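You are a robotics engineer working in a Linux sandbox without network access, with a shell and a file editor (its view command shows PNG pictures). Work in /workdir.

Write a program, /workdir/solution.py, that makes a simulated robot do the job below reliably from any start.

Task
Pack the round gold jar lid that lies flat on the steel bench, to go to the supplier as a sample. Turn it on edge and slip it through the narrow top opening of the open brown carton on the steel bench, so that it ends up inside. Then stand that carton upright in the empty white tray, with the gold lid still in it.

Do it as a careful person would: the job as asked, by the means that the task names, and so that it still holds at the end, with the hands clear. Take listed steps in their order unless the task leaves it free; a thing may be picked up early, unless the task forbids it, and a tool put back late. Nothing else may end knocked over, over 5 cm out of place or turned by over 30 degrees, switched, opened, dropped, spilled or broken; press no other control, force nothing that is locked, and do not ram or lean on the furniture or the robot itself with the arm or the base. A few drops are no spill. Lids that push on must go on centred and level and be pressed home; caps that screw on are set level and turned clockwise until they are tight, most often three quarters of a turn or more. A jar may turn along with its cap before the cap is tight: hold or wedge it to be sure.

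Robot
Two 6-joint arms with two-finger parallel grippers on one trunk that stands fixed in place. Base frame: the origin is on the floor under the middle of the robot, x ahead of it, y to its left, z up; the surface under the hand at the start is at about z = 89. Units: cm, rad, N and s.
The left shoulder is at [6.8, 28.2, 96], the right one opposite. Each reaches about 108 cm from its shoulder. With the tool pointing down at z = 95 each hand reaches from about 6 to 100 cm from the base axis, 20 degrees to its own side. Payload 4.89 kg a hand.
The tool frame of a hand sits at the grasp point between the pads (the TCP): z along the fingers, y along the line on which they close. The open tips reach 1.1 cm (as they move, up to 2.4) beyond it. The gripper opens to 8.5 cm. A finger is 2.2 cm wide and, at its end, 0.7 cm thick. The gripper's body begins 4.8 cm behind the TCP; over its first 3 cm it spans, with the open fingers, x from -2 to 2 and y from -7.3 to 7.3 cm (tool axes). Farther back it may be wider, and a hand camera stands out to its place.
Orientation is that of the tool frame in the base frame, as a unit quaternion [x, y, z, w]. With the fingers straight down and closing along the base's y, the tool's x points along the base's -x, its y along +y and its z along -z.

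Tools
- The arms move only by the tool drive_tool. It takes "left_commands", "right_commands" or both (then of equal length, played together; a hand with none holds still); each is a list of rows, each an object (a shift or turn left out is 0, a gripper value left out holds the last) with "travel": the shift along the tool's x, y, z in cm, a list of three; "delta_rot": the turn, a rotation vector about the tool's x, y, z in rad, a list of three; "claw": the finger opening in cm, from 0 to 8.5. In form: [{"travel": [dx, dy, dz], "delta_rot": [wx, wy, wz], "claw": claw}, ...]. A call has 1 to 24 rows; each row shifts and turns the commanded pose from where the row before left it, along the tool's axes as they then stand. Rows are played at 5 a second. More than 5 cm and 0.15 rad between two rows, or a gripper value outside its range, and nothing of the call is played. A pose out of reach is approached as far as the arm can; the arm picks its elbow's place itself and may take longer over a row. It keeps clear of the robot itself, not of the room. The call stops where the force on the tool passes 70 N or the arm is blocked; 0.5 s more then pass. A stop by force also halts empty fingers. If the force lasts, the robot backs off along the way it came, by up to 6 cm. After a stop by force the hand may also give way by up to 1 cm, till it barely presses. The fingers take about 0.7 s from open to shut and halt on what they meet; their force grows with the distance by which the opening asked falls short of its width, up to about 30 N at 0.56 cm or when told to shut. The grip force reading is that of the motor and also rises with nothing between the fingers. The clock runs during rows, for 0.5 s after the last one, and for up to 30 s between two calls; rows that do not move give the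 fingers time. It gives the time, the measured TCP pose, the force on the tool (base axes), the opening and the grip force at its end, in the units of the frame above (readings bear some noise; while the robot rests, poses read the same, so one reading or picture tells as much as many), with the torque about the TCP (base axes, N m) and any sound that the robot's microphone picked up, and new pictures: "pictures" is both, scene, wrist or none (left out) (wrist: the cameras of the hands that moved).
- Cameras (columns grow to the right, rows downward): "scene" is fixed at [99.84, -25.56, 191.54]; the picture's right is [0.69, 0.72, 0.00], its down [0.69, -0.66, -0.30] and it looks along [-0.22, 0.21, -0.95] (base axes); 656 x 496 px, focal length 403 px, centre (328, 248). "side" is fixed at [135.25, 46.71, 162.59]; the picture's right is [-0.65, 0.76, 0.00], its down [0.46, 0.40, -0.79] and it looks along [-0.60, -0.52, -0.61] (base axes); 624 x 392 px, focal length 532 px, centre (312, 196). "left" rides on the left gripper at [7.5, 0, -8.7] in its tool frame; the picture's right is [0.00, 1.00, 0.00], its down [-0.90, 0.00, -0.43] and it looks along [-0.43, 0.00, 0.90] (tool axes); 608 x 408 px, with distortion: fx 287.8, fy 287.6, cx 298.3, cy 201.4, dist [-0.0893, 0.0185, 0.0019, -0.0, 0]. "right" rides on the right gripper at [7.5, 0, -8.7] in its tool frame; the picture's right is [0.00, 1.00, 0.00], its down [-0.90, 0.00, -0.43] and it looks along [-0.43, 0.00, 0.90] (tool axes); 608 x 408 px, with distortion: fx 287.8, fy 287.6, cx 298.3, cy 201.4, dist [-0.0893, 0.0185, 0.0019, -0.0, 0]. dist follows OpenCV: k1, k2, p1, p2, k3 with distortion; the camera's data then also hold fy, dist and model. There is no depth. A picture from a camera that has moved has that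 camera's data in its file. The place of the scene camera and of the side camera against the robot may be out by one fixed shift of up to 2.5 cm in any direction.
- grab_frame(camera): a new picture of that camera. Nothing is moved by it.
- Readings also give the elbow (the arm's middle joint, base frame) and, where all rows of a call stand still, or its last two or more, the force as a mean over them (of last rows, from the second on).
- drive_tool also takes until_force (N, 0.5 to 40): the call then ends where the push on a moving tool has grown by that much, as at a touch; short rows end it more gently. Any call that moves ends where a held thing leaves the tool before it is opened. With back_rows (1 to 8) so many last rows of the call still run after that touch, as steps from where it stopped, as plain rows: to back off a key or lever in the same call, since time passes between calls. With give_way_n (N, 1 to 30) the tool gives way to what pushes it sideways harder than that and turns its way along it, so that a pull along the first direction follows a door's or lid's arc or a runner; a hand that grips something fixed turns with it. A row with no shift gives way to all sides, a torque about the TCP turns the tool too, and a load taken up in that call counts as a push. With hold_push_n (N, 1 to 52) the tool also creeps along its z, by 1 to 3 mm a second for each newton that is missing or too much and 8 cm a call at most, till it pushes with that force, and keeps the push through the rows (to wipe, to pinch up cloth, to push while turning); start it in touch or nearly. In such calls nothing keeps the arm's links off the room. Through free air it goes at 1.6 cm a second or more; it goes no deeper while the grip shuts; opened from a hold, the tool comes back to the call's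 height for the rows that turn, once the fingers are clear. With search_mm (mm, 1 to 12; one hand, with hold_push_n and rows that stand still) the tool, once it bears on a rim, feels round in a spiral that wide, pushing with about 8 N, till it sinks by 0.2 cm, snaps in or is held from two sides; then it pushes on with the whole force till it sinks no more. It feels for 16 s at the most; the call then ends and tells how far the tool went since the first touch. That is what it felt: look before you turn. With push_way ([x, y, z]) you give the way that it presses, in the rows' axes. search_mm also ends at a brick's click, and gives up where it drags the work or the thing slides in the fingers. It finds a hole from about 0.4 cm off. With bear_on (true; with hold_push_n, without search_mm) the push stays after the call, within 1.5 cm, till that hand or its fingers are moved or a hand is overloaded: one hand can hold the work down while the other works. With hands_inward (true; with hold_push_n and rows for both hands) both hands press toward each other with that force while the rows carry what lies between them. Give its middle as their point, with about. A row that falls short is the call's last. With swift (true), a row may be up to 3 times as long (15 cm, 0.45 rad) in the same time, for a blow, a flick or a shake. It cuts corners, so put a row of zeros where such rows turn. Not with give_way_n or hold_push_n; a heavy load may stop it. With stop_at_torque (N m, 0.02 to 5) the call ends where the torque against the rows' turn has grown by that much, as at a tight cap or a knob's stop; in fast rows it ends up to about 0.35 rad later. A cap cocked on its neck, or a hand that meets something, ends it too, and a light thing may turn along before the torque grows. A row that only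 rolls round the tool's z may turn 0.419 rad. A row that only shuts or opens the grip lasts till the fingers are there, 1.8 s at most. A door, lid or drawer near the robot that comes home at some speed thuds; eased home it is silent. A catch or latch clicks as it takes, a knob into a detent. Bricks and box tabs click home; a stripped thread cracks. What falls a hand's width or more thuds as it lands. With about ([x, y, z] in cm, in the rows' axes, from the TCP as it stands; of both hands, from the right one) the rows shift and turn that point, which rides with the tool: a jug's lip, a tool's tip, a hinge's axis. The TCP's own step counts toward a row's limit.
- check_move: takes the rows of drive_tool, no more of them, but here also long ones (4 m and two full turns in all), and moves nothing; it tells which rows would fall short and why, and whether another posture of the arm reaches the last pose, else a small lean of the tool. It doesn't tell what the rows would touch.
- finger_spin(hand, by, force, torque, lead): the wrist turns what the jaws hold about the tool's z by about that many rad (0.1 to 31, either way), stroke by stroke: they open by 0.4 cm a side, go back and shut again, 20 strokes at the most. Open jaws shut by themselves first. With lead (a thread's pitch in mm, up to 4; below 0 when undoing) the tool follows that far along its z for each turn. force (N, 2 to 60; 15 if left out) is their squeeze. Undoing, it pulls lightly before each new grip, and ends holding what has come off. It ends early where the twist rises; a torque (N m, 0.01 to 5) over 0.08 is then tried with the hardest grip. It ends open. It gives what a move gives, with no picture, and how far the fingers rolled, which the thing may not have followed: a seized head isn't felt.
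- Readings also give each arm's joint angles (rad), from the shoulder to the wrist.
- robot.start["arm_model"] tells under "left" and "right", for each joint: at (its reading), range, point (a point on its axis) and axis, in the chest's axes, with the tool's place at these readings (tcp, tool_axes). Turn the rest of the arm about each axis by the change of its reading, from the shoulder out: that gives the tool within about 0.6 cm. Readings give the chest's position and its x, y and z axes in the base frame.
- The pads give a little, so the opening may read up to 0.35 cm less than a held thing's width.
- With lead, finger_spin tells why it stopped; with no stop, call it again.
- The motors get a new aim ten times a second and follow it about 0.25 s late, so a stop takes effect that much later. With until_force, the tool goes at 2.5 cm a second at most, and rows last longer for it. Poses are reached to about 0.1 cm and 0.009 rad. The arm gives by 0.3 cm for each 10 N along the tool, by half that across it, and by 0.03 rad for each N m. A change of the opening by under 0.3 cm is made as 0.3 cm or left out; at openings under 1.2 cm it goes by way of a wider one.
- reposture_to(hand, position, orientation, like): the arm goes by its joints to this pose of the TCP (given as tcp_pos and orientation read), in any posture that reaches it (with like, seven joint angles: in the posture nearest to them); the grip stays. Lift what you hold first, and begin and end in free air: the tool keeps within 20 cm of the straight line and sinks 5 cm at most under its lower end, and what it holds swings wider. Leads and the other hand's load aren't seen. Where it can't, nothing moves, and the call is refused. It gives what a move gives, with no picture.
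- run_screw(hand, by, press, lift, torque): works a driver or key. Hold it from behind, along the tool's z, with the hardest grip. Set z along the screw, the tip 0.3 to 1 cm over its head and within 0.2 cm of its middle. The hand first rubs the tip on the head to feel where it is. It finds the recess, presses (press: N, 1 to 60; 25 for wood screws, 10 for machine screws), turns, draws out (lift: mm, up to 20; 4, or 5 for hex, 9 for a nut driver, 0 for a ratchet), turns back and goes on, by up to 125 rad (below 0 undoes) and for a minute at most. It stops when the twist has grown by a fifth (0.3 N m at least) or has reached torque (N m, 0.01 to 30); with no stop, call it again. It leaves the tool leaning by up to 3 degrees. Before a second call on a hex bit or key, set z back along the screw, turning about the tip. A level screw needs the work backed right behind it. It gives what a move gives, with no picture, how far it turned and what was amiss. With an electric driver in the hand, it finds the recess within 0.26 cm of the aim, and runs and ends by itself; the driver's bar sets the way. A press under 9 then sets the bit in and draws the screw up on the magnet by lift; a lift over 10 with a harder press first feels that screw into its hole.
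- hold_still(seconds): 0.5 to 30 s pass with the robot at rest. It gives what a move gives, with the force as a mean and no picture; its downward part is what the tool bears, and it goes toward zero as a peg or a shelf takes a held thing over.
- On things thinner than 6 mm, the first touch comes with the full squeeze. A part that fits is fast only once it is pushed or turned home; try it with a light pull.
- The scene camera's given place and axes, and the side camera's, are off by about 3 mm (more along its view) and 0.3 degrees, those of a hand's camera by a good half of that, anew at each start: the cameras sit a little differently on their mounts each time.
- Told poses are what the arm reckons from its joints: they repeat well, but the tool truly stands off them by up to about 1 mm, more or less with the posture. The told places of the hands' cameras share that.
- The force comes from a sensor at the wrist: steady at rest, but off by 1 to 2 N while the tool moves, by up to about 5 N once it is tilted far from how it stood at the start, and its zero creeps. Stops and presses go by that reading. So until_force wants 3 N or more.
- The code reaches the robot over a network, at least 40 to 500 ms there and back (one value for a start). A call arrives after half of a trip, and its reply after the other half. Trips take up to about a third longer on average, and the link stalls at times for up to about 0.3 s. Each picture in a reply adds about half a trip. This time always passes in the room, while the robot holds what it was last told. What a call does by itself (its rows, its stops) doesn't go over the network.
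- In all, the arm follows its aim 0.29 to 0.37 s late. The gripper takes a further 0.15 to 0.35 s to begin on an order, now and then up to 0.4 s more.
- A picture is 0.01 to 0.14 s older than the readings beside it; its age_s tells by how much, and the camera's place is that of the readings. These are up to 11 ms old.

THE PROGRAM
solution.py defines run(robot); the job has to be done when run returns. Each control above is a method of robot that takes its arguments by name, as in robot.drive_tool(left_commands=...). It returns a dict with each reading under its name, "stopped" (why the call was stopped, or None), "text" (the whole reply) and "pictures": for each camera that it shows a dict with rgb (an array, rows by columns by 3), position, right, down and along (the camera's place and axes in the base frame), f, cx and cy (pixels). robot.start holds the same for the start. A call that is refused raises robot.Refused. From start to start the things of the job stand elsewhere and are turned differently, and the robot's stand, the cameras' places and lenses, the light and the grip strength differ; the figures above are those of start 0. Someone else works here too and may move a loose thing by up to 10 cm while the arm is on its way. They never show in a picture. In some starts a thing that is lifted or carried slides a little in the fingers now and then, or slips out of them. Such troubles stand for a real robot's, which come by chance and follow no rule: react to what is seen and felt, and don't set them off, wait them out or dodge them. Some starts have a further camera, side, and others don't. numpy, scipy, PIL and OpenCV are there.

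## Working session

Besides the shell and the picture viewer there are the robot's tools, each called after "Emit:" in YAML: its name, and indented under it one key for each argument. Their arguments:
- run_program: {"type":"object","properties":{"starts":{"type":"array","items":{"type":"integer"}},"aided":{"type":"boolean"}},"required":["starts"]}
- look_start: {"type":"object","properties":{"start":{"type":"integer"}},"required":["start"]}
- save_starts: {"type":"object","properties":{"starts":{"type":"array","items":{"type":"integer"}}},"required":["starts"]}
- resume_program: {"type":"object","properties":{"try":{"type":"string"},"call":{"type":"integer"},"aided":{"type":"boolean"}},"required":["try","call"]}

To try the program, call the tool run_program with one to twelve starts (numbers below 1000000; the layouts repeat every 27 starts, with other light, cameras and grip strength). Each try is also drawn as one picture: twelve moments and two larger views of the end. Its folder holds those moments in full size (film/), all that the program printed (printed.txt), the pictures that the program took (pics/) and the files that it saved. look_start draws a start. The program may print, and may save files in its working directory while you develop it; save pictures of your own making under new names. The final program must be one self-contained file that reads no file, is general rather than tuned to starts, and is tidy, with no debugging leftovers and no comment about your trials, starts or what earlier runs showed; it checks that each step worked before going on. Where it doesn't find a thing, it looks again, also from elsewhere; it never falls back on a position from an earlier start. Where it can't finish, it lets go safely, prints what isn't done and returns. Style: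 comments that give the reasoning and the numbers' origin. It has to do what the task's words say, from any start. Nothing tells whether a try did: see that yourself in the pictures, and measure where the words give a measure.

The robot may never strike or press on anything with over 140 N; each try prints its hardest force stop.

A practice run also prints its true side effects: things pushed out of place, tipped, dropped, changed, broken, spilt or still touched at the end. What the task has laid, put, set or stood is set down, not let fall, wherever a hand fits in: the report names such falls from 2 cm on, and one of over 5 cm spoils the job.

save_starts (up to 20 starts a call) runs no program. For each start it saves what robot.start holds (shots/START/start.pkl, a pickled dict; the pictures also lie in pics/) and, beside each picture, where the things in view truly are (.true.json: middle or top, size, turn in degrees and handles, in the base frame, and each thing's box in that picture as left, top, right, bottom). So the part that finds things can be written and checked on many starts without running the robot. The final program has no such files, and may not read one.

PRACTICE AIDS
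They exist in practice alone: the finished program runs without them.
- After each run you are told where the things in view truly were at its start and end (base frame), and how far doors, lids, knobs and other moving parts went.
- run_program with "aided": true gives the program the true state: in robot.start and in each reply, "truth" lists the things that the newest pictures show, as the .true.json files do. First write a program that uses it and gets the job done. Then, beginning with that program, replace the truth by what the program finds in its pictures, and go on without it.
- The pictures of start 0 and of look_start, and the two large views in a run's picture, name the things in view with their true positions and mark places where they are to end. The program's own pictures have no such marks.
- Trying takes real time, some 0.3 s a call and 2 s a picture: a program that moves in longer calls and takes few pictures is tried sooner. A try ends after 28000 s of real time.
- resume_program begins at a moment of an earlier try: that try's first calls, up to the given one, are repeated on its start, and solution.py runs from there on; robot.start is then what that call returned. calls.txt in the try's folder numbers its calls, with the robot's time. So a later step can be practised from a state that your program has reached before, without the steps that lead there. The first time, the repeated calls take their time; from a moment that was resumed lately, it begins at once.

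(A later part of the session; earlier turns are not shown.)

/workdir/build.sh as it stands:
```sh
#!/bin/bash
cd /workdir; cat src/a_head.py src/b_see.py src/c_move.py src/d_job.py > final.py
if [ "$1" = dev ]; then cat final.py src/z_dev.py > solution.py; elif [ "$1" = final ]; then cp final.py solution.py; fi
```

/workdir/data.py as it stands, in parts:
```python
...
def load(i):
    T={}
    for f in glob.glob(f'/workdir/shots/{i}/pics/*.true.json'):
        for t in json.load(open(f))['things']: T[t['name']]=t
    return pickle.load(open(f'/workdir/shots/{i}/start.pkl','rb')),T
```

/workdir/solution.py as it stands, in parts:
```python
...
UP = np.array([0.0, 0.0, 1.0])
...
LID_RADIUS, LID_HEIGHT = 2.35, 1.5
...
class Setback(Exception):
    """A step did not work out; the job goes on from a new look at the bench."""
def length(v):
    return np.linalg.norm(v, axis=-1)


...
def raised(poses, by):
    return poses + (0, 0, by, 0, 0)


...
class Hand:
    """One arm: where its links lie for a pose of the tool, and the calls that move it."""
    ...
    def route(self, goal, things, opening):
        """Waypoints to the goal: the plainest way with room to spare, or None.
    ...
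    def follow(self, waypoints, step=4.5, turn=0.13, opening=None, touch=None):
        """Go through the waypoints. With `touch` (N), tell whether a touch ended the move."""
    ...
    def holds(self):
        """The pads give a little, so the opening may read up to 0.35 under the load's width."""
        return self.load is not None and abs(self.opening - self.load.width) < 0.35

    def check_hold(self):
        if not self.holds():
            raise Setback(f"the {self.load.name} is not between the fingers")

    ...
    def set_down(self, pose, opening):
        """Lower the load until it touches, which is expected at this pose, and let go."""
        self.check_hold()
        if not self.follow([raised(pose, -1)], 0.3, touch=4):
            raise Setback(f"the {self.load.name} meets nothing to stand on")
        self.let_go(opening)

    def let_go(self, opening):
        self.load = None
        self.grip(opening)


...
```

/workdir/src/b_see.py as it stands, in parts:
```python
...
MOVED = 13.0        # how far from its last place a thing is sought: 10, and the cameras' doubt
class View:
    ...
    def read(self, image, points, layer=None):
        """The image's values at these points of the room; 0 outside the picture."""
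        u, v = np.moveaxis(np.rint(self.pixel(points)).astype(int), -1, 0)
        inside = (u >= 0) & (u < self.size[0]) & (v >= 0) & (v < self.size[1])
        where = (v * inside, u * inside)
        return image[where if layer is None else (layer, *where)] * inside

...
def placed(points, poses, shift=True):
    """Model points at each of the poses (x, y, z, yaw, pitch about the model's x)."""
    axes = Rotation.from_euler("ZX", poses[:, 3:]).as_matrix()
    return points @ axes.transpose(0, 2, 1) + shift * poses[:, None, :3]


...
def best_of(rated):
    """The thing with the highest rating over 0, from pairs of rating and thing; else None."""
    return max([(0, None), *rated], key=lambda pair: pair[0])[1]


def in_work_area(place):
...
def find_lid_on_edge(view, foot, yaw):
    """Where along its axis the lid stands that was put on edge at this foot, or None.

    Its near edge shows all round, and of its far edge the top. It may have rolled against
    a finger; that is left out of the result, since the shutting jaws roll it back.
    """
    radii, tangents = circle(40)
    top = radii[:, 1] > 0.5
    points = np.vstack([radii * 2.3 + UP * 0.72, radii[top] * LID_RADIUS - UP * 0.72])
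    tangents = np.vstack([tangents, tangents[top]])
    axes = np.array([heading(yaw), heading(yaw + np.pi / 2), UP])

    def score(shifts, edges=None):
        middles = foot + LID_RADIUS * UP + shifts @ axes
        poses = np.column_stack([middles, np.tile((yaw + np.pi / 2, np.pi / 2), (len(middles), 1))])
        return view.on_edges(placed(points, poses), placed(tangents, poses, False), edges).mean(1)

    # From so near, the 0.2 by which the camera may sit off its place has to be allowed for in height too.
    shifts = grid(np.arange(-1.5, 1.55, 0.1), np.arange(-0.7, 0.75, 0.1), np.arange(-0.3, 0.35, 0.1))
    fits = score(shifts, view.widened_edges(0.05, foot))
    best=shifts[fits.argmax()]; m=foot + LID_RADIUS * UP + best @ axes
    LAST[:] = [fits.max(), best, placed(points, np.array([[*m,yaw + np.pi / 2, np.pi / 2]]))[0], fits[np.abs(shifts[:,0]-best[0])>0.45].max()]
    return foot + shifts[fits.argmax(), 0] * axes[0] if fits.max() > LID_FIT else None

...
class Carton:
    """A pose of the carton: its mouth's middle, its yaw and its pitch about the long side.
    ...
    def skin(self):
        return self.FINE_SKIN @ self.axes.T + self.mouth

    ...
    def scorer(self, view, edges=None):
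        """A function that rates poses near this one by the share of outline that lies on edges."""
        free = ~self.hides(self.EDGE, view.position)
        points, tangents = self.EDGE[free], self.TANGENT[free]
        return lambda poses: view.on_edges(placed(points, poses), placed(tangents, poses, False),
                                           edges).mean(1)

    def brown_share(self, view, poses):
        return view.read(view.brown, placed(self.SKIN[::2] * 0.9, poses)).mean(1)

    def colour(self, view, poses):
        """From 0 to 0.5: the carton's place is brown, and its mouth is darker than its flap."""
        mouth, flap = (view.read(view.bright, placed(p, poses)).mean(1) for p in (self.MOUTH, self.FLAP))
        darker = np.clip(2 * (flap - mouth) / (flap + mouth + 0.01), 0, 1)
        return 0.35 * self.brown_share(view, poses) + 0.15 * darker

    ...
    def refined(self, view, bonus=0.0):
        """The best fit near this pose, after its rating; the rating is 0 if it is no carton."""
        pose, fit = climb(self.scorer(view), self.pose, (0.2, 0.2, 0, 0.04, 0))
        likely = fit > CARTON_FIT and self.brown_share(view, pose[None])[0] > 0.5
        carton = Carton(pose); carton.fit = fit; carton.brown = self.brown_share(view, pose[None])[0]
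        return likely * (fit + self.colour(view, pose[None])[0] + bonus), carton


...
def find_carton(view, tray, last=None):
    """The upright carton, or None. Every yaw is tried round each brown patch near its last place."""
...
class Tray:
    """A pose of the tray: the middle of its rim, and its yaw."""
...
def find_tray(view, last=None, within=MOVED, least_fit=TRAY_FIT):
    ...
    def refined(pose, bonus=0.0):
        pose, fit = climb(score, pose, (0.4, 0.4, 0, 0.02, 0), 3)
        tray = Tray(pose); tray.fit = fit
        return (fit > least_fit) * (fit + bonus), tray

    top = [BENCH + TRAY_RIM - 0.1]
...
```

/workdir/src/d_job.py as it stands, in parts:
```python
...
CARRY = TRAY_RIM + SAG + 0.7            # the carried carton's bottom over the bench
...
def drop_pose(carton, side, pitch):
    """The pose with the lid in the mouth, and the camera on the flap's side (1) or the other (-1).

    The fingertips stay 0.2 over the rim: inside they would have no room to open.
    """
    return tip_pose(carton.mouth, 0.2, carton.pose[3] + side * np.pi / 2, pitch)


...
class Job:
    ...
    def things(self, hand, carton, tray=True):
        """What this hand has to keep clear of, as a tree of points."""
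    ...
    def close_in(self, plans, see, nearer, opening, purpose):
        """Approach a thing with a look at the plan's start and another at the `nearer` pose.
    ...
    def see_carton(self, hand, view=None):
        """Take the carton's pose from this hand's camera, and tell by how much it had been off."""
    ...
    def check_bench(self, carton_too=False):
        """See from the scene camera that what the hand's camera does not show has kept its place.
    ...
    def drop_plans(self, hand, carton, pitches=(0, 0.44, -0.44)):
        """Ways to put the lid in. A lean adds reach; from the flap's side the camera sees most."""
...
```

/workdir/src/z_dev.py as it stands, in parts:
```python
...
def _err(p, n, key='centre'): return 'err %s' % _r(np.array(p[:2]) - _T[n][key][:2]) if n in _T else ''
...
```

```bash
cd /workdir && cat src/c_move.py
```

```text
# ---------------------------------------------------------------- moving
#
# A hand's pose is (x, y, z, yaw, pitch): the jaws always close along a level line. Yaw is the
# heading of the camera's side. At pitch 0 the fingers point down; with a positive pitch they
# point towards the camera's side, so that the camera comes to ride on top.

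# Room to spare, in cm: less than TIGHT rules a move out, more than ROOMY brings nothing.
TIGHT, ROOMY = 0.8, 3.5


def tool_axes(poses):
    """The tool's x, y and z as columns."""
    side, sin, cos = heading(poses[..., 3]), np.sin(poses[..., 4:]), np.cos(poses[..., 4:])
    return np.stack([side * cos + UP * sin, np.cross(side, UP), side * sin - UP * cos], -1)


def pose_for(place, point, yaw, pitch):
    """The pose that brings this point of the tool's frame to that place."""
    pose = np.array([*place, yaw, pitch])
    pose[:3] -= tool_axes(pose) @ point
    return pose


def raised(poses, by):
    return poses + (0, 0, by, 0, 0)


def drawn_back(poses, by):
    """Poses moved back along the fingers."""
    return poses - by * np.concatenate([tool_axes(poses)[..., 2], 0 * poses[..., 3:]], -1)


def sampled(waypoints, step=2.0, turn=0.1):
    """Poses on the straight lines through the waypoints, no more than step and turn apart."""
    poses = [waypoints[0]]
    for a, b in zip(waypoints, waypoints[1:]):
        count = int(np.ceil(max(length((b - a)[:3]) / step, length((b - a)[3:]) / turn)))
        poses += list(np.linspace(a, b, count + 1)[1:])
    return np.array(poses)


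def hand_balls(opening, load):
    """Balls (x, y, z, radius) in the tool's frame that cover the hand and what it holds."""
    half = opening / 2
    pad = grid((-0.65, 0.65), [half + 0.35], (1.3, 0.1, -1.1), [0.7])
    jaw = np.vstack([pad, (0, half + 1.8, -3.2, 1.9), (0, 5.2, -6.8, 2.1)])     # pad and linkage
    body = [(0, 0, -7, 2.4), (-4.2, 0, -10.1, 2.4), (8.4, 0, -10.2, 2.6),       # palm, plug, camera
            (0, 0, -13, 4), (0, 0, -18, 4)]
    return np.vstack([jaw, jaw * (1, -1, 1, 1), body, *(load.balls if load else [])])


class Hand:
    """One arm: where its links lie for a pose of the tool, and the calls that move it."""

    ARM_RADII = np.array([7.5, 6, 5.5, 5.5, 5.5, 5.5, 6, 5.5, 5.5, 5])      # elbow to wrist

    def __init__(self, robot, name):
        self.robot, self.name, self.reply = robot, name, robot.start
        self.load = None    # what it holds
        model, chest = robot.start["arm_model"][name], np.array(robot.start["chest position"])
        self.base, shoulder, _, elbow, wrist_1, wrist_2, _ = chest + model["point"]
        across, fingers = np.array(model["axis"][1]), np.array(model["tool_axes"][2])
        self.hand_length = (chest + model["tcp"] - wrist_2) @ fingers
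        wrist = chest + model["tcp"] - self.hand_length * fingers
        self.upper, self.fore, self.link = (length(np.cross(v, across)) for v in (
            elbow - shoulder, wrist_1 - elbow, wrist - wrist_1))
        self.offset = (wrist - self.base) @ across
        self.roll_limit = model["range"][6][1]
        # It waits high up on its own side, from where its camera overlooks the bench.
        self.park = np.array([54, 1.07 * self.base[1], BENCH + 39,
                              np.pi - 0.55 * np.sign(self.base[1]), -0.3])

    @property
    def opening(self):
        return self.reply[self.name + "_opening"]

    @property
    def axes(self):
        return Rotation.from_quat(self.reply[self.name + "_orientation"]).as_matrix()

    @property
    def pose(self):
        side, fingers = np.cross(UP, self.axes[:, 1]), self.axes[:, 2]
        return np.array([*self.reply[self.name + "_tcp_pos"], np.arctan2(side[1], side[0]),
                         np.arctan2(fingers @ side, -fingers[2])])

    def balls(self):
        """Balls round the hand and its load, where they now are in the room."""
        balls = hand_balls(self.opening, self.load)
        return np.column_stack([self.pose[:3] + balls[:, :3] @ self.axes.T, balls[:, 3]])

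    def links(self, poses):
        """The middles of the arm's balls, how far it is from full stretch, and the wrist's roll.

        Shoulder, elbow and first wrist joint turn in one upright plane, the wrist lies beside
        that plane by a fixed offset, and the elbow is up.
        """
        x, _, z = np.moveaxis(tool_axes(poses), -1, 0)
        wrist = poses[:, :3] - self.hand_length * z - self.base
        share = np.clip(self.offset / length(wrist[:, :2]), -1, 1)
        across = heading(np.arctan2(wrist[:, 1], wrist[:, 0]) + np.arccos(share))
        link = unit(np.cross(z, across))
        wrist_2 = wrist - self.link * link
        wrist_1 = wrist_2 - self.offset * across
        span = length(wrist_1)[:, None]
        along = np.clip((self.upper ** 2 + span ** 2 - self.fore ** 2) / (2 * span), 0, self.upper)
        elbow = (along * wrist_1 + np.sqrt(self.upper ** 2 - along ** 2) * np.cross(wrist_1, across)) / span
        middles = [elbow + (wrist_1 - elbow) * s for s in np.linspace(0, 1, 7)]
        middles += [(wrist_1 + wrist_2) / 2, wrist_2, wrist]
        roll = np.arctan2((z * np.cross(x, link)).sum(1), -(x * link).sum(1))
        return self.base + np.stack(middles, 1), self.upper + self.fore - span[:, 0], roll

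    def ease(self, poses, things, opening=8.5, load=None):
        """For each pose the least room, in cm: to the things, the bench, the own arm or a limit."""
        arm, stretch, roll = self.links(poses)
        ease = np.min([(arm[..., 2] - self.ARM_RADII).min(1) - BENCH, 2 * (stretch - 0.2),
                       20 * (self.roll_limit - 0.04 - np.abs(roll))], 0)
        open_ = ease > 0
        arm, poses = arm[open_], poses[open_]
        balls = hand_balls(opening, load or self.load)
        hand = poses[:, None, :3] + balls[:, :3] @ tool_axes(poses).transpose(0, 2, 1)
        gaps = [things.query(middles, distance_upper_bound=radii.max() + ROOMY)[0] - radii
                for middles, radii in ((arm, self.ARM_RADII), (hand, balls[:, 3]))]
        # The balls overstate the forearm and the hand by about 1 cm between them.
        gaps.append((length(hand[:, :, None] - arm[:, None, :7]) - self.ARM_RADII[:7]).min(2) - balls[:, 3] + 1)
        ease[open_] = np.minimum(ease[open_], np.hstack(gaps).min(1))
        return np.minimum(ease, ROOMY)

    def effort(self, start, goal):
        """A cost of the move, so small that it only decides between about equally roomy plans."""
        roll = self.links(np.array([start, goal]))[2]
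        return 0.01 * length((goal - start)[:3]) + 0.2 * abs(roll[1] - roll[0])

    def parked_surface(self):
        """Points on the parked arm, for the other arm to keep clear of."""
        balls = hand_balls(8.5, None)
        middles = np.vstack([self.links(self.park[None])[0][0],
                             self.park[:3] + balls[:, :3] @ tool_axes(self.park).T])
        radii = np.append(self.ARM_RADII, balls[:, 3]) + 2
        return (middles[:, None] + radii[:, None, None] * unit(grid(*[(-1, -0.3, 0.3, 1)] * 3))).reshape(-1, 3)

    def route(self, goal, things, opening):
        """Waypoints to the goal: the plainest way with room to spare, or None.

        Detours go higher, nearer to the shoulder, or turn with the fingers pointing down.
        """
        start = self.pose
        wanted = self.ease(np.array([start, goal]), things, opening).min() - 0.2
        short = wrapped(goal[3] - start[3])
        best = (min(TIGHT, wanted), None)
        detours = [None, *itertools.product((0, 12), (0, 6, 14, 24), (1, 0))]
        for detour, turn in itertools.product(detours, (short, short - 2 * np.pi * np.sign(short))):
            way = np.array([start, goal])
            way[1, 3] = start[3] + turn
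            if detour:
                nearer, higher, keep_pitch = detour
                above = way.copy()
                above[:, 2] = way[:, 2].max() + higher
                inner = above * (1, 1, 1, 1, keep_pitch)
                inner[:, :2] -= nearer * unit(inner[:, :2] - self.base[:2])
                way = np.array([way[0], above[0], *inner, above[1], way[1]] if not nearer
                               else [way[0], *inner, way[1]])
            ease = self.ease(sampled(way), things, opening).min()
            if ease >= wanted:
                return way
            if ease > best[0]:
                best = (ease, way)
        return best[1]

    def drive(self, rows, **options):
        self.reply = self.robot.drive_tool(**{self.name + "_commands": rows}, **options)
        return self.reply["stopped"]

    def follow(self, waypoints, step=4.5, turn=0.13, opening=None, touch=None):
        """Go through the waypoints. With `touch` (N), tell whether a touch ended the move."""
        start = self.pose
        start[3] = waypoints[0][3] + wrapped(start[3] - waypoints[0][3])
        poses = sampled([start, *waypoints], step, turn)[1:]
        for first in range(0, len(poses), 24):
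            rows, place, axes = [], self.pose[:3], self.axes
            for pose in poses[first:first + 24]:
                rows.append({"travel": ((pose[:3] - place) @ axes).tolist(),
                             "delta_rot": Rotation.from_matrix(axes.T @ tool_axes(pose)).as_rotvec().tolist()})
                place, axes = pose[:3], tool_axes(pose)
            if opening is not None:
                rows[0]["claw"] = opening
            stopped = self.drive(rows, **({"until_force": touch} if touch else {}))
            if stopped and touch and "force" in stopped:
                return True
            # Poses are reached to 0.1 cm and 0.009 rad; long moves add a few times that.
            if stopped or length(self.pose[:3] - place) > 1.2 or np.abs(self.axes - axes).max() > 0.05:
                raise Setback(f"the {self.name} hand did not arrive: {stopped or 'out of reach'}")
        return False

    def grip(self, opening):
        self.drive([{"claw": opening}] * 3)

    def holds(self):
        """The pads give a little, so the opening may read up to 0.35 under the load's width."""
        return self.load is not None and abs(self.opening - self.load.width) < 0.35

    def check_hold(self):
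        if not self.holds():
            raise Setback(f"the {self.load.name} is not between the fingers")

    def take(self, load, opening):
        self.grip(opening)
        self.load = load
        self.check_hold()

    def set_down(self, pose, opening):
        """Lower the load until it touches, which is expected at this pose, and let go."""
        self.check_hold()
        if not self.follow([raised(pose, -1)], 0.3, touch=4):
            raise Setback(f"the {self.load.name} meets nothing to stand on")
        self.let_go(opening)

    def let_go(self, opening):
        self.load = None
        self.grip(opening)
```

```bash
cd /workdir && sed -n 1,330p src/d_job.py
```

```text
# ---------------------------------------------------------------- the job

CAMERA = np.array([7.5, 0, -8.7])       # in the tool's frame
# The flat lid is taken with the fingers 30 degrees below level: any lower, and the hand's plug
# would touch the bench. The pads' lower corners are then 0.15 over the bench, just past the
# lid's middle, which lies at AT_TIPS in the tool's frame.
LOW_PITCH = np.radians(60)
AT_TIPS = np.array([-0.68, 0, 1.66])
PAD_END, PAD_HALF = 2.13, 1.1           # a pad's end beyond the TCP when shut on the lid; half its width
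LID_OPENING = 7.0
SAG = 1.5                               # how far a load may slide down in the fingers and still pass
CARRY = TRAY_RIM + SAG + 0.7            # the carried carton's bottom over the bench
GRIP_DEPTH = 2.4                        # the TCP under the carton's rim


def lid_load(rest=None, middle=AT_TIPS):
    """`rest` is the pose at which the load can be let go if the work has to be broken off."""
    return SimpleNamespace(name="lid", width=2 * LID_RADIUS, balls=[(*middle, LID_RADIUS)], rest=rest)


def carton_load(grip):
    """Two balls on the carton's middle line cover what reaches out beyond the fingers."""
    balls = [(*(-depth * UP @ tool_axes(grip)), 4.5) for depth in (0, 3)]
    return SimpleNamespace(name="carton", width=2 * CARTON_HALF[0] + 0.05, balls=balls, rest=grip)


def low_pose(lid, yaw):
    """The pose that grips the flat lying lid."""
    return pose_for(lid + UP * LID_HEIGHT / 2, AT_TIPS, yaw, LOW_PITCH)


def swing_poses(lid, foot, yaw, turn):
    """From the low pose to the lid standing on edge at `foot`. The hand turns while it is upright."""
    over, upright = (LID_RADIUS + SAG) * UP, LOW_PITCH - np.pi / 2
    return np.array([pose_for(place, AT_TIPS, *angles) for place, *angles in (
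        (lid + over, yaw, LOW_PITCH), (foot + over, yaw, LOW_PITCH), (foot + over, yaw, 0.26),
        (foot + over, yaw + turn, 0.26), (foot + over, yaw + turn, upright),
        (foot + LID_RADIUS * UP, yaw + turn, upright))])


def tip_pose(place, height, yaw, pitch):
    """The pose with the lowest point of the pads at this height over the place."""
    return pose_for(place + height * UP, (-PAD_HALF * np.sign(pitch), 0, PAD_END), yaw, pitch)


def drop_pose(carton, side, pitch):
    """The pose with the lid in the mouth, and the camera on the flap's side (1) or the other (-1).

    The fingertips stay 0.2 over the rim: inside they would have no room to open.
    """
    return tip_pose(carton.mouth, 0.2, carton.pose[3] + side * np.pi / 2, pitch)


def grip_pose(carton, side, lean):
    """The pose with the pads on the carton's narrow walls, and the camera on that side.

    The hand may lean away from the flap, which adds reach where the flap is on the far side.
    """
    return np.array([*(carton.mouth - GRIP_DEPTH * UP), carton.pose[3] + side * np.pi / 2, side * lean])


def first(results):
    return next((r for r in results if r is not None), None)


class Job:
    """A plan names a hand and the pose where it starts, and is rated by its ease and its cost."""

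    def __init__(self, robot):
        self.robot = robot
        self.hands = [Hand(robot, "left"), Hand(robot, "right")]
        self.lid = self.carton = self.tray = self.tray_in_scene = None
        self.cutter = np.zeros((0, 3))
        self.lid_let_in = self.packed = False
        self.setbacks, self.dice = 0, np.random.default_rng(0)

    # Getting about

    def things(self, hand, carton, tray=True):
        """What this hand has to keep clear of, as a tree of points."""
        clouds = [self.cutter] + [other.parked_surface() for other in self.hands if other is not hand]
        if carton:
            clouds.append(carton.skin())
        if tray and self.tray:
            clouds.append(self.tray.rim())
        return cKDTree(np.vstack(clouds))

    def ranked(self, plans):
        """The plans that have room, best first. Each setback gives the lesser ones more of a chance."""
        chance = 0.3 * min(self.setbacks, 4)
        return sorted((plan for plan in plans if plan.ease >= TIGHT),
                      key=lambda plan: plan.cost - plan.ease + chance * self.dice.random())

    def park(self, hand):
        if length(hand.pose[:3] - hand.park[:3]) > 2:
            way = hand.route(hand.park, self.things(hand, self.carton), hand.opening)
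            if way is None:
                raise Setback(f"the {hand.name} hand has no free way back")
            hand.follow(way)

    def begin(self, plans, opening, purpose):
        """Go to the start of the first plan that has a free way there."""
        for plan in plans[:12]:
            hand = plan.hand
            way = hand.route(plan.start, self.things(hand, self.carton), opening or hand.opening)
            if way is not None:
                for other in self.hands:
                    if other is not hand:
                        self.park(other)
                hand.follow(way, *((2.5, 0.12) if hand.load else ()), opening=opening)
                return plan
        raise Setback("no hand has room to " + purpose)

    def close_in(self, plans, see, nearer, opening, purpose):
        """Approach a thing with a look at the plan's start and another at the `nearer` pose.

        `see` tells how far the thing is from where it was expected. If that is more than the
        cameras account for, it has been moved, and the plans are made anew.
        """
        for _ in range(5):
            plan = self.begin(plans(), opening, purpose)
            off = see(plan.hand)
            if off == np.inf:
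                break
            if off < 1:
                plan.hand.follow([nearer(plan)], 2.5)
                if see(plan.hand) < 0.8:
                    return plan
                plan.hand.follow([plan.start], 2.5)
        raise Setback(f"things are not where they should be to {purpose}")

    def clear_hands(self):
        """After a setback: put back what a hand still holds, and get the hands off the bench."""
        for hand in self.hands:
            if hand.holds():
                hand.follow([raised(hand.pose, 4)], 1.5)
                rest, carton = hand.load.rest, None if hand.load.name == "carton" else self.carton
                way = hand.route(raised(rest, CARRY), self.things(hand, carton), hand.opening)
                if way is None:
                    raise Setback(f"the {hand.load.name} has no free way back")
                hand.follow(way, 2.5, 0.12)
                hand.set_down(rest, 8.5)
            if hand.pose[2] < BENCH + CARTON_HEIGHT + 5:
                hand.let_go(8.5)
                hand.follow([raised(hand.pose, 7)], 2)
            hand.load = None

    # Looking

    def view(self, camera):
        return View(self.robot.grab_frame(camera=camera)["pictures"][camera])

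    def look_down(self, eye, purpose):
        """Bring a hand's camera to this place, looking about straight down."""
        plans = []
        for hand in self.hands:
            poses = np.array([pose_for(eye, CAMERA, yaw, pitch)
                              for yaw, pitch in grid(np.radians(range(0, 360, 15)), (0.15, 0.44))])
            plans += [SimpleNamespace(hand=hand, start=pose, ease=ease, cost=hand.effort(hand.pose, pose))
                      for pose, ease in zip(poses, hand.ease(poses, self.things(hand, self.carton)))]
        return self.begin(self.ranked(plans), 8.5, purpose).hand

    def search(self, find):
        """Carry a camera over the bench until `find` makes something out. From 40 up it covers 55."""
        for eye in grid((58, 72), (30, 0, -30), [BENCH + 40]):
            try:
                found = find(self.view(self.look_down(eye, "search the bench").name))
            except Setback:
                continue
            if found is not None:
                return found
        return None

    def survey(self):
        """With both hands out of the way, find roughly where everything is."""
        for hand in self.hands:
            self.park(hand)
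        views = [self.view(camera) for camera in ("scene", "right", "left", "side")
                 if camera in self.robot.start["pictures"]]
        self.cutter = find_cutter(views)
        self.tray_in_scene = find_tray(views[0])
        tray = self.tray_in_scene or first(map(find_tray, views[1:])) or self.search(find_tray)
        if tray is None:
            raise Setback("the tray is not to be seen")
        # A hand's camera knows its own place better than a fixed one does.
        self.tray = first(find_tray(view, tray, 4) for view in views[1:3]) or tray
        carton = (first(find_carton(view, self.tray) for view in views)
                  or self.search(lambda view: find_carton(view, self.tray)))
        if carton is None:
            raise Setback("no upright carton is to be seen")
        self.carton, self.lid = carton, find_lid(views)

    def see_lid(self, hand):
        """Take the lid's place from this hand's camera, and tell by how much it had been off."""
        lid = find_lid([self.view(hand.name)], self.lid)
        if lid is None:
            return np.inf
        lid[2] = floor_at(lid, self.tray)
        off, self.lid = length((lid - self.lid)[:2]), lid
        return off

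    def see_carton(self, hand, view=None):
        """Take the carton's pose from this hand's camera, and tell by how much it had been off."""
        view = view or self.view(hand.name)
        view.disregard(hand.balls())
        carton = find_carton(view, self.tray, self.carton)
        if carton is None:
            return np.inf
        off, self.carton = length(carton.skin() - self.carton.skin()).max(), carton
        return off

    def lid_shows_in_carton(self):
        """Look straight down into the carton. The lid in it shows 1.3 to 4 cm2 of gold."""
        for _ in range(3):
            hand = self.look_down(self.carton.mouth + 19 * UP, "look into the carton")
            view = self.view(hand.name)
            if self.see_carton(hand, view) < 3.5:
                return self.carton.gold_inside(view) > 0.15
        raise Setback("the carton is not where it was seen")

    def in_tray(self):
        """An upright carton's middle is at least 1.9 inside the rim or as far outside."""
        return self.tray.depth_inside(self.carton.mouth) > 0

    def check_bench(self, carton_too=False):
        """See from the scene camera that what the hand's camera does not show has kept its place.

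        The tray is held against this camera's own earlier picture, so that its offset drops out.
        """
        view, before = self.view("scene"), self.tray_in_scene
        tray = before and find_tray(view, before, least_fit=0.35)     # the arm may hide half of it
        if tray and np.abs(before.depth_inside(tray.rim())).max() > 1.5:
            raise Setback("the tray has been moved")
        carton = carton_too and find_carton(view, self.tray, self.carton)
        if carton and length(carton.mouth - self.carton.mouth) > view.doubt + 1:
            raise Setback("the carton has been moved")

    # The lid

    def drop_plans(self, hand, carton, pitches=(0, 0.44, -0.44)):
        """Ways to put the lid in. A lean adds reach; from the flap's side the camera sees most."""
        plans, things = [], self.things(hand, None)
        for side, pitch in itertools.product((1, -1), pitches):
            pose = drop_pose(carton, side, pitch)
            start = raised(pose, 7)
            plans.append(SimpleNamespace(hand=hand, start=start, side=side, pitch=pitch,
                                         ease=hand.ease(sampled([start, pose]), things, 5).min(),
                                         cost=abs(pitch) + 0.2 * (side < 0) + hand.effort(hand.pose, pose)))
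        return self.ranked(plans)

    def lid_plans(self, carton):
        """Ways to take the lid and stand it on edge, where it lies or a little towards the hand."""
        plans = []
        # The bench reaches at least as near to the robot as the things that stand on it.
        front = min(self.lid[0], self.carton.mouth[0], self.tray.rim()[:, 0].min())
        for hand in self.hands:
            things = self.things(hand, carton)
            for drop, yaw in itertools.product(self.drop_plans(hand, carton)[:1], np.radians(range(0, 360, 8))):
                grip = low_pose(self.lid, yaw)
                start = raised(grip, 8) - (*(3 * heading(yaw)), 0, 0)
                at_grip = hand.ease(sampled([start, raised(grip, 2), grip]), things, LID_OPENING).min()
                if at_grip < TIGHT:
                    continue
                for back, turn in itertools.product((0, 5, 10), (0, 0.7, -0.7, 1.4, -1.4)):
                    foot = self.lid - back * heading(yaw)
                    if foot[0] < front:
                        continue
                    foot[2] = floor_at(foot, self.tray)
                    again = tip_pose(foot, 0.4, yaw + turn, drop.pitch)
                    way = sampled([*swing_poses(self.lid, foot, yaw, turn), again, raised(again, 14)], 3, 0.2)
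                    ease = min(at_grip, hand.ease(way, things, 5.6, lid_load()).min())
                    cost = (0.5 * hand.effort(hand.pose, start) + hand.effort(again, drop.start) + drop.cost
                            - drop.ease + 0.06 * back + 0.4 * abs(turn))
                    plans.append(SimpleNamespace(hand=hand, start=start, yaw=yaw, foot=foot, turn=turn,
                                                 pitch=drop.pitch, ease=ease, cost=cost))
                    if ease >= at_grip:
                        break
        return self.ranked(plans)

    def take_flat_lid(self):
        plan = self.close_in(lambda: self.lid_plans(self.carton), self.see_lid,
                             lambda plan: raised(low_pose(self.lid, plan.yaw), 2), LID_OPENING, "take the lid")
        self.check_bench(carton_too=True)
        hand, grip = plan.hand, low_pose(self.lid, plan.yaw)
        # The open tips touch the bench 0.32 under the pose at which the shut ones just clear it.
        if not hand.follow([raised(grip, 0.4)], 0.5, touch=5):
            hand.follow([raised(grip, -1)], 0.2, touch=5)
        if abs(hand.pose[2] + 0.32 - grip[2]) > 0.55:
            raise Setback("the fingers did not meet the bench beside the lid")
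        grip[2] = hand.pose[2] + 0.32
        hand.follow([grip])
        hand.take(lid_load(grip), 3.8)
        return plan

    def turn_lid_on_edge(self, plan):
        """Stand the lid up and take it anew, deep between the pads: their tips alone would lose it."""
        hand, yaw = plan.hand, plan.yaw + plan.turn
        *swing, standing = swing_poses(self.lid, plan.foot, plan.yaw, plan.turn)
        self.lid = None
        hand.follow(swing, 1.5)
        hand.set_down(standing, 5.7)
        hand.follow([tip_pose(plan.foot, 0.4, yaw, plan.pitch)], 0.6, 0.1)
        foot = find_lid_on_edge(self.view(hand.name), plan.foot, yaw)
        if foot is None:
            raise Setback("the lid does not stand on edge")
        grip = tip_pose(foot, 0.4, yaw, plan.pitch)
        hand.follow([grip])
        # Let go at a tilt of over 25 degrees, the lid lies down again.
        middle = (foot + LID_RADIUS * UP - grip[:3]) @ tool_axes(grip)
        rest = pose_for(foot + LID_RADIUS * UP, middle, yaw, plan.pitch + (0.55 if plan.pitch <= 0 else -0.55))
        hand.take(lid_load(rest, middle), 3.8)
        hand.follow([raised(grip, 6)], 2)

    def put_lid_in(self, hand, pitch):
        hand.check_hold()
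        plan = self.close_in(lambda: self.drop_plans(hand, self.carton, [pitch]), self.see_carton,
                             lambda plan: raised(drop_pose(self.carton, plan.side, pitch), 3), None, "put the lid in")
        pose = drop_pose(self.carton, plan.side, pitch)
        if hand.follow([pose], 0.5, touch=4):
            raise Setback("the lid met the carton's rim")
        if self.see_carton(hand) > 1:
            raise Setback("the carton is no longer under the lid")
        hand.check_hold()
        hand.let_go(5.3)
        self.lid_let_in = True
        hand.follow([raised(pose, 8)], 2)

    # The carton

    def carry_plans(self, carton, spots, costs, turns):
```

```bash
cd /workdir && sed -n 331,800p src/d_job.py; cat src/z_dev.py; cat src/y_shake.py
```

```text
        """Ways to take this carton and stand it at one of the spots, turned by one of the turns."""
        plans = []
        which, turn = grid(range(len(spots)), np.append(turns, np.subtract(turns, 2 * np.pi))).T
        which = which.astype(int)
        for hand, side, lean in itertools.product(self.hands, (-1, 1), (0, 0.26, 0.52)):
            things, grip = self.things(hand, None, False), grip_pose(carton, side, lean)
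            start = drawn_back(grip, 7.5)
            at_grip = hand.ease(np.array([start, grip, raised(grip, CARRY)]), things).min()
            if at_grip < TIGHT:
                continue
            goals = np.tile(grip, (len(turn), 1))
            goals[:, :3] = spots[which] + (CARTON_HEIGHT - GRIP_DEPTH) * UP
            goals[:, 3] += turn
            ease = np.min([hand.ease(p, things) for p in (goals, raised(goals, CARRY), drawn_back(goals, 8))], 0)
            ease = np.minimum(ease, at_grip)
            cost = costs[which] + 0.2 * np.abs(turn) + lean + 0.2 * (side > 0) + hand.effort(hand.pose, grip)
            for i in np.argsort(cost - ease)[:8]:
                way = hand.ease(raised(sampled([grip, goals[i]]), CARRY), things, 7.3, carton_load(grip))
                plans.append(SimpleNamespace(hand=hand, start=start, side=side, lean=lean, goal=goals[i],
                                             ease=min(ease[i], way.min()), cost=cost[i]))
        return self.ranked(plans)

    def tray_plans(self, carton):
        # The carton's corners lie 4.2 from its middle; 6.7 leaves 2.5 for the doubt about the tray.
        a, b = np.subtract(TRAY_HALF, 6.7)
        spots = grid(np.linspace(-a, a, 7), np.linspace(-b, b, 5), [0]) @ self.tray.axes.T + self.tray.middle
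        spots[:, 2] = BENCH + TRAY_FLOOR
        costs = 0.35 * (TRAY_HALF[1] - self.tray.depth_inside(spots)) + 0.02 * length(spots - carton.mouth)
        return self.carry_plans(carton, spots, costs, np.radians(range(0, 360, 20)))

    def move_carton(self, plans):
        """`plans` gives the ways to carry the carton from where it was last seen."""
        plan = self.close_in(lambda: plans(self.carton), self.see_carton,
                             lambda plan: drawn_back(grip_pose(self.carton, plan.side, plan.lean), 4.7),
                             8.5, "carry the carton")
        hand, goal, grip = plan.hand, plan.goal, grip_pose(self.carton, plan.side, plan.lean)
        if hand.follow([drawn_back(grip, 4.5), grip], 0.5, touch=4):
            raise Setback("the fingers met the carton's rim")
        # 0.4 short of its width the jaws hold the light carton well below their full force.
        hand.take(carton_load(grip), 6.9)
        hand.follow([raised(grip, CARRY)], 1.5)
        hand.follow([raised(grip, CARRY), raised(goal, CARRY)], 2.2, 0.1)
        self.check_bench()
        hand.set_down(goal, 8.5)
        self.carton = Carton([*(goal[:3] + GRIP_DEPTH * UP), goal[3] - plan.side * np.pi / 2, 0])
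        hand.follow([drawn_back(hand.pose, 8)], 2)

    def shift_carton(self, ways_on):
        """Stand the carton on a free spot from which `ways_on` finds a plan for the next step.

        The spot lies between the things of the job, where there is sure to be bench.
        """
        others = [self.tray.rim(), self.carton.skin()] + ([] if self.lid is None else [self.lid[None]])
        between = Delaunay(np.vstack(others)[:, :2])
        spots = grid(range(-24, 25, 6), range(-24, 25, 6), [0]) + (*self.carton.mouth[:2], BENCH)
        spots = spots[(between.find_simplex(spots[:, :2]) >= 0) & (self.tray.depth_inside(spots) < -7.5)]
        if self.lid is not None:
            spots = spots[length(spots - self.lid) > 10]
        for spot in sorted(spots, key=lambda s: length(s - self.carton.mouth)):
            for turn in np.radians((0, 45, -45, 90, -90, 135, -135, 180)):
                there = Carton([*(spot + CARTON_HEIGHT * UP), self.carton.pose[3] + turn, 0])

                def plans(carton):
                    return self.carry_plans(carton, spot[None], np.zeros(1),
                                            [(there.pose[3] - carton.pose[3]) % (2 * np.pi)])

                if plans(self.carton) and ways_on(there):
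                    return self.move_carton(plans)
        raise Setback("there is no better place for the carton")

    # The whole

    def check_packed(self):
        """Whether the lid is in the carton. If it is not, it is known afterwards where it lies."""
        self.packed = self.lid_shows_in_carton()
        if not self.packed and self.lid is None:
            self.survey()
            if self.lid is None:
                self.lid = self.search(lambda view: find_lid([view]))
            if self.lid is None and not self.lid_let_in:
                raise Setback("the lid is not to be seen")
            # Let go in the mouth and nowhere else to be found, it lies in the carton's shadow.
            self.packed = self.lid is None
        return self.packed

    def work(self):
        """Do step after step, each chosen by a look into the carton, until none is left."""
        for _ in range(6):
            if not self.check_packed():
                if self.lid_plans(self.carton):
                    plan = self.take_flat_lid()
                    self.turn_lid_on_edge(plan)
                    self.put_lid_in(plan.hand, plan.pitch)
                else:
                    self.shift_carton(self.lid_plans)
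            elif self.in_tray():
                return
            elif self.tray_plans(self.carton):
                self.move_carton(self.tray_plans)
            else:
                self.shift_carton(self.tray_plans)
        raise Setback("the steps do not lead to the end")


def run(robot):
    job = Job(robot)
    while job.setbacks < 8:
        try:
            job.clear_hands()
            job.survey()
            job.work()
            job.survey()
            if not job.in_tray():
                raise Setback("the carton is not in the tray")
            print("Done: the lid is in the carton, which stands in the tray.")
            return
        except (Setback, robot.Refused) as trouble:
            job.setbacks += 1
            print("Setback:", trouble)
    try:
        job.clear_hands()
        for hand in job.hands:
            job.park(hand)
    except (Setback, robot.Refused) as trouble:
        print("The hands could not be cleared:", trouble)
    print("Not done:", "" if job.packed else "the lid is not in the carton, and",
          "the carton does not stand in the tray.")

# ================= development logging only
import time as _time
_LOG = open('log.txt', 'w'); _T = {}; _N = [0]
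def _log(*a): print(*a, file=_LOG, flush=True)
def _r(v, n=2): return np.round(np.asarray(v, float), n).tolist()
class _Robot:
    def __init__(s, r): s.r = r; s.start = r.start; s.Refused = r.Refused; s.note(r.start)
    def note(s, reply):
        if reply.get('truth') is not None:
            _T.clear(); _T.update({t['name']: t for t in reply['truth']})
    def drive_tool(s, **k):
        _N[0] += 1; r = s.r.drive_tool(**k); h = 'left' if 'left_commands' in k else 'right'
        _log(f"#{_N[0]} t{r['time']} {h} n{len(k[h+'_commands'])} p{r[h+'_tcp_pos']} o{r[h+'_opening']} g{r[h+'_grasp_force']} F{r[h+'_wrist_force']} q3 {r[h+'_joint angles'][3]} q6 {r[h+'_joint angles'][6]}", r.get('heard') or '', r['stopped'] or '', 'SHORT: ' + r['text'][:300] if 'short' in r['text'] or 'out of reach' in r['text'] else '')
        return r
    def grab_frame(s, **k):
        _N[0] += 1; r = s.r.grab_frame(**k); s.note(r)
        import glob as _g
        _log(f"#{_N[0]} pic {k['camera']}", *[f"{n}: {_T[n].get('centre') or _T[n].get('top')} y{_T[n].get('yaw')} t{_T[n].get('tilt')}" for n in ('lid', 'soap box', 'white drying tray') if n in _T])
        return r
    def __getattr__(s, n): return getattr(s.r, n)
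def _wrap(name, show):
    f = globals()[name]
    def g(*a, **k):
        t = _time.process_time(); r = f(*a, **k); _log('   ', name, None if r is None else show(r, a), f'{_time.process_time()-t:.1f}s'); return r
    globals()[name] = g
def _err(p, n, key='centre'): return 'err %s' % _r(np.array(p[:2]) - _T[n][key][:2]) if n in _T else ''
_wrap('find_lid', lambda r, a: f"{_r(r)} {_err(r, 'lid')}")
_wrap('find_carton', lambda c, a: f"{_r(c.pose[:3])} y{np.degrees(wrapped(c.pose[3])):.0f} f{c.fit:.2f} b{c.brown:.2f} gold {c.gold_inside(a[0]):.2f} {_err(c.mouth, 'soap box')}")
_wrap('find_tray', lambda c, a: f"{_r(c.pose[:3])} y{np.degrees(wrapped(c.pose[3])):.0f} f{c.fit:.2f} {_err(c.middle, 'white drying tray', 'top')}")
_wrap('find_cutter', lambda p, a: (np.save(f'cutter{_N[0]}.npy', p), len(p), len(p) and _r(p.min(0), 0), len(p) and _r(p.max(0), 0))[1:])
_wrap('find_lid_on_edge', lambda r, a: f"{_r(r)} shift {(r - a[1]) @ heading(a[2]):.2f} f{LAST[0]:.2f} true {_r((np.array(_T['lid']['centre']) - a[1]) @ np.array([heading(a[2]), heading(a[2] + np.pi / 2), UP]).T) if 'lid' in _T else ''}")
_go = Job.begin
def _go2(s, plans, opening, purpose):
    _log('>>', purpose, len(plans), plans and (plans[0].hand.name, *[f'{k} {_r(x, 1 if k != "pitch" else 2)}' for k, x in vars(plans[0]).items() if k not in ('hand', 'start', 'cost')])); return _go(s, plans, opening, purpose)
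Job.begin = _go2
_si = Setback.__init__
def _si2(s, m): _log('!! SETBACK', m); Exception.__init__(s, m)
Setback.__init__ = _si2
_run = run
def run(robot):
    _run(_Robot(robot))

# ================= development only: wrong beliefs, as if things had been moved
_rng = np.random.default_rng(); _done = set()
def _shift(r=9.5): return r * heading(_rng.uniform(0, 2 * np.pi))
def _once(name, change):
    f = getattr(Job, name)
    def g(s, *a, **k):
        if name not in _done:
            _done.add(name); _log('@@ shake before', name); change(s)
        return f(s, *a, **k)
    setattr(Job, name, g)
def _lid(s): s.lid = s.lid + _shift()
def _carton(s): s.carton = Carton(s.carton.pose + (*_shift(), _rng.uniform(-.5, .5), 0))
def _tray(s):
    d = (*_shift(), _rng.uniform(-.2, .2), 0); s.tray = Tray(s.tray.pose + d); s.tray_in_scene = Tray(s.tray_in_scene.pose + d)
def _lid_ok(s):
    l = s.lid
    for _ in range(10):
        s.lid = l + _shift()
        if s.lid_plans(s.carton): return
    s.lid = l
_once('take_flat_lid', _lid_ok); _once('put_lid_in', _carton); _once('lid_shows_in_carton', _carton)
_once('move_carton', _carton if _rng.random() < .5 else _tray)
```

```bash
cd /workdir && cp -r src src_bak1 && python3 - <<'EOF'
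import re
def sub(path, old, new):
    s = open(path).read()
    assert s.count(old) == 1, (path, old, s.count(old))
    open(path, 'w').write(s.replace(old, new))

# --- debug leftovers out
sub('src/b_see.py', """    best=shifts[fits.argmax()]; m=foot + LID_RADIUS * UP + best @ axes
    LAST[:] = [fits.max(), best, placed(points, np.array([[*m,yaw + np.pi / 2, np.pi / 2]]))[0], fits[np.abs(shifts[:,0]-best[0])>0.45].max()]
""", "")
sub('src/b_see.py', """ else None

LAST = []
""", """ else None
""")
sub('src/b_see.py', """        carton = Carton(pose); carton.fit = fit; carton.brown = self.brown_share(view, pose[None])[0]
        return likely * (fit + self.colour(view, pose[None])[0] + bonus), carton
""", """        return likely * (fit + self.colour(view, pose[None])[0] + bonus), Carton(pose)
""")
sub('src/b_see.py', """        tray = Tray(pose); tray.fit = fit
        return (fit > least_fit) * (fit + bonus), tray
""", """        return (fit > least_fit) * (fit + bonus), Tray(pose)
""")
sub('src/z_dev.py', """ f{c.fit:.2f} b{c.brown:.2f} gold""", """ f{c.scorer(a[0])(c.pose[None])[0]:.2f} gold""")
sub('src/z_dev.py', """ f{c.fit:.2f} {_err(c.middle""", """ {_err(c.middle""")
sub('src/z_dev.py', """ f{LAST[0]:.2f} true""", """ true""")

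# --- the carton may have been moved out of the hand camera's sight
sub('src/d_job.py', """        self.hands = [Hand(robot, "left"), Hand(robot, "right")]
""", """        self.hands = [Hand(robot, "left"), Hand(robot, "right")]
        self.cameras = [name for name in ("scene", "right", "left", "side") if name in robot.start["pictures"]]
""")
sub('src/d_job.py', """        views = [self.view(camera) for camera in ("scene", "right", "left", "side")
                 if camera in self.robot.start["pictures"]]
""", """        views = [self.view(camera) for camera in self.cameras]
""")
sub('src/d_job.py', """        if carton is None:
            return np.inf
        off, self.carton = length(carton.skin() - self.carton.skin()).max(), carton
        return off
""", """        if carton is None:
            return MOVED if self.trace_carton() else np.inf
        off, self.carton = length(carton.skin() - self.carton.skin()).max(), carton
        return off

    def trace_carton(self):
        \"\"\"Whether the first camera that shows the carton shows it at a new place; that is then taken.\"\"\"
        for view in map(self.view, self.cameras):
            carton = find_carton(view, self.tray, self.carton)
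            if carton:
                moved = length(carton.mouth - self.carton.mouth) > view.doubt + 1
                self.carton = carton if moved else self.carton
                return moved
        return False
""")
sub('src/d_job.py', """    def check_bench(self, carton_too=False):
        \"\"\"See from the scene camera that what the hand's camera does not show has kept its place.

        The tray is held against this camera's own earlier picture, so that its offset drops out.
        \"\"\"
""", """    def check_tray(self):
        \"\"\"Hold the tray against the scene camera's own earlier picture, so that its offset drops out.\"\"\"
""")
sub('src/d_job.py', """        carton = carton_too and find_carton(view, self.tray, self.carton)
        if carton and length(carton.mouth - self.carton.mouth) > view.doubt + 1:
            raise Setback("the carton has been moved")
""", "")
sub('src/d_job.py', """        self.check_bench(carton_too=True)
""", """        self.check_tray()
        if self.trace_carton():
            raise Setback("the carton has been moved")
""")
sub('src/d_job.py', """        self.check_bench()
""", """        self.check_tray()
""")
sub('src/d_job.py', """        for hand in self.hands:
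            if hand.holds():
                hand.follow([raised(hand.pose, 4)], 1.5)
                rest, carton = hand.load.rest, None if hand.load.name == "carton" else self.carton
                way = hand.route(raised(rest, CARRY), self.things(hand, carton), hand.opening)
                if way is None:
                    raise Setback(f"the {hand.load.name} has no free way back")
                hand.follow(way, 2.5, 0.12)
                hand.set_down(rest, 8.5)
""", """        standing = self.carton and not any(hand.holds() and hand.load.name == "carton" for hand in self.hands)
        if standing:
            self.trace_carton()
        for hand in self.hands:
            if hand.holds():
                hand.follow([raised(hand.pose, 7 if standing else 2)], 1.5)
                way = hand.route(raised(hand.load.rest, CARRY), self.things(hand, standing and self.carton),
                                 hand.opening)
                if way is None:
                    raise Setback(f"the {hand.load.name} has no free way back")
                hand.follow(way, 2.5, 0.12)
                hand.set_down(hand.load.rest, 8.5)
""")
sub('src/d_job.py', """        hand.check_hold()
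        plan = self.close_in(lambda: self.drop_plans(hand, self.carton, [pitch]), self.see_carton,
                             lambda plan: raised(drop_pose(self.carton, plan.side, pitch), 3), None, "put the lid in")
        pose = drop_pose(self.carton, plan.side, pitch)
        if hand.follow([pose], 0.5, touch=4):
            raise Setback("the lid met the carton's rim")
        if self.see_carton(hand) > 1:
            raise Setback("the carton is no longer under the lid")
        hand.check_hold()
        hand.let_go(5.3)
        self.lid_let_in = True
        hand.follow([raised(pose, 8)], 2)
""", """        \"\"\"Let go only when the lid has entered without a touch and the carton is still round it.\"\"\"
        def nearer(plan):
            return raised(drop_pose(self.carton, plan.side, pitch), 3)

        for _ in range(3):
            hand.check_hold()
            plan = self.close_in(lambda: self.drop_plans(hand, self.carton, [pitch]), self.see_carton, nearer,
                                 None, "put the lid in")
            pose = drop_pose(self.carton, plan.side, pitch)
            if not hand.follow([pose], 0.5, touch=4) and self.see_carton(hand) < 1:
                hand.check_hold()
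                hand.let_go(5.3)
                self.lid_let_in = True
            hand.follow([raised(pose, 8)], 2)
            if hand.load is None:
                return
        raise Setback("the lid does not go into the mouth")
""")
EOF
./build.sh dev && cat src/y_shake.py >> solution.py && python3 -c "import ast;ast.parse(open('solution.py').read())" && cat sm.py lg.sh
```

```text
import sys,glob,re
for run in sorted(glob.glob('/workdir/runs/'+sys.argv[1])):
    L=open(run+'/log.txt').read().split('\n'); o=[]; last=''
    for i,l in enumerate(L):
        if l.startswith('#'): last=l
        if l.startswith('!!'): o.append(last.split()[0]+' '+l[11:60])
        if 'find_' in l and ' None' in l and 'find_lid ' not in l and 'find_tray' not in l: o.append(last.split()[0]+l.split()[0]+'None')
        m=re.search(r'err \[(\S+), (\S+)\]',l)
        if m and 'pic s' not in last and max(abs(float(m[1])),abs(float(m[2])))>.6 and 'tray' not in l: o.append(f'{last.split()[0]} {l.split()[0]} err {m[1]},{m[2]}')
        if 'on_edge' in l and 'shift' in l:
            m=re.search(r'shift (\S+) f(\S+) true \[([^,]*)',l)
            if m: o.append(f'edge d{float(m[1])-float(m[3]):.2f} f{m[2]}')
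    print(run.split('/')[-1],'; '.join(o))
#!/bin/bash
# lg.sh run_start from to : compact log
f=/workdir/runs/$1/log.txt
awk -v a=${2:-0} -v b=${3:-999} '{ if ($0 ~ /^#/) {n=substr($1,2)+0} if (n>=a && n<=b) print }' $f | sed 's/white drying tray.*//; s/soap box/box/; s/ q3 .* q6 [-0-9.]*//; s/the force on the tool changed.*/TOUCH/; s/; the commanded pose.*//; s/ [0-9.]*s$//' | cut -c1-170
```

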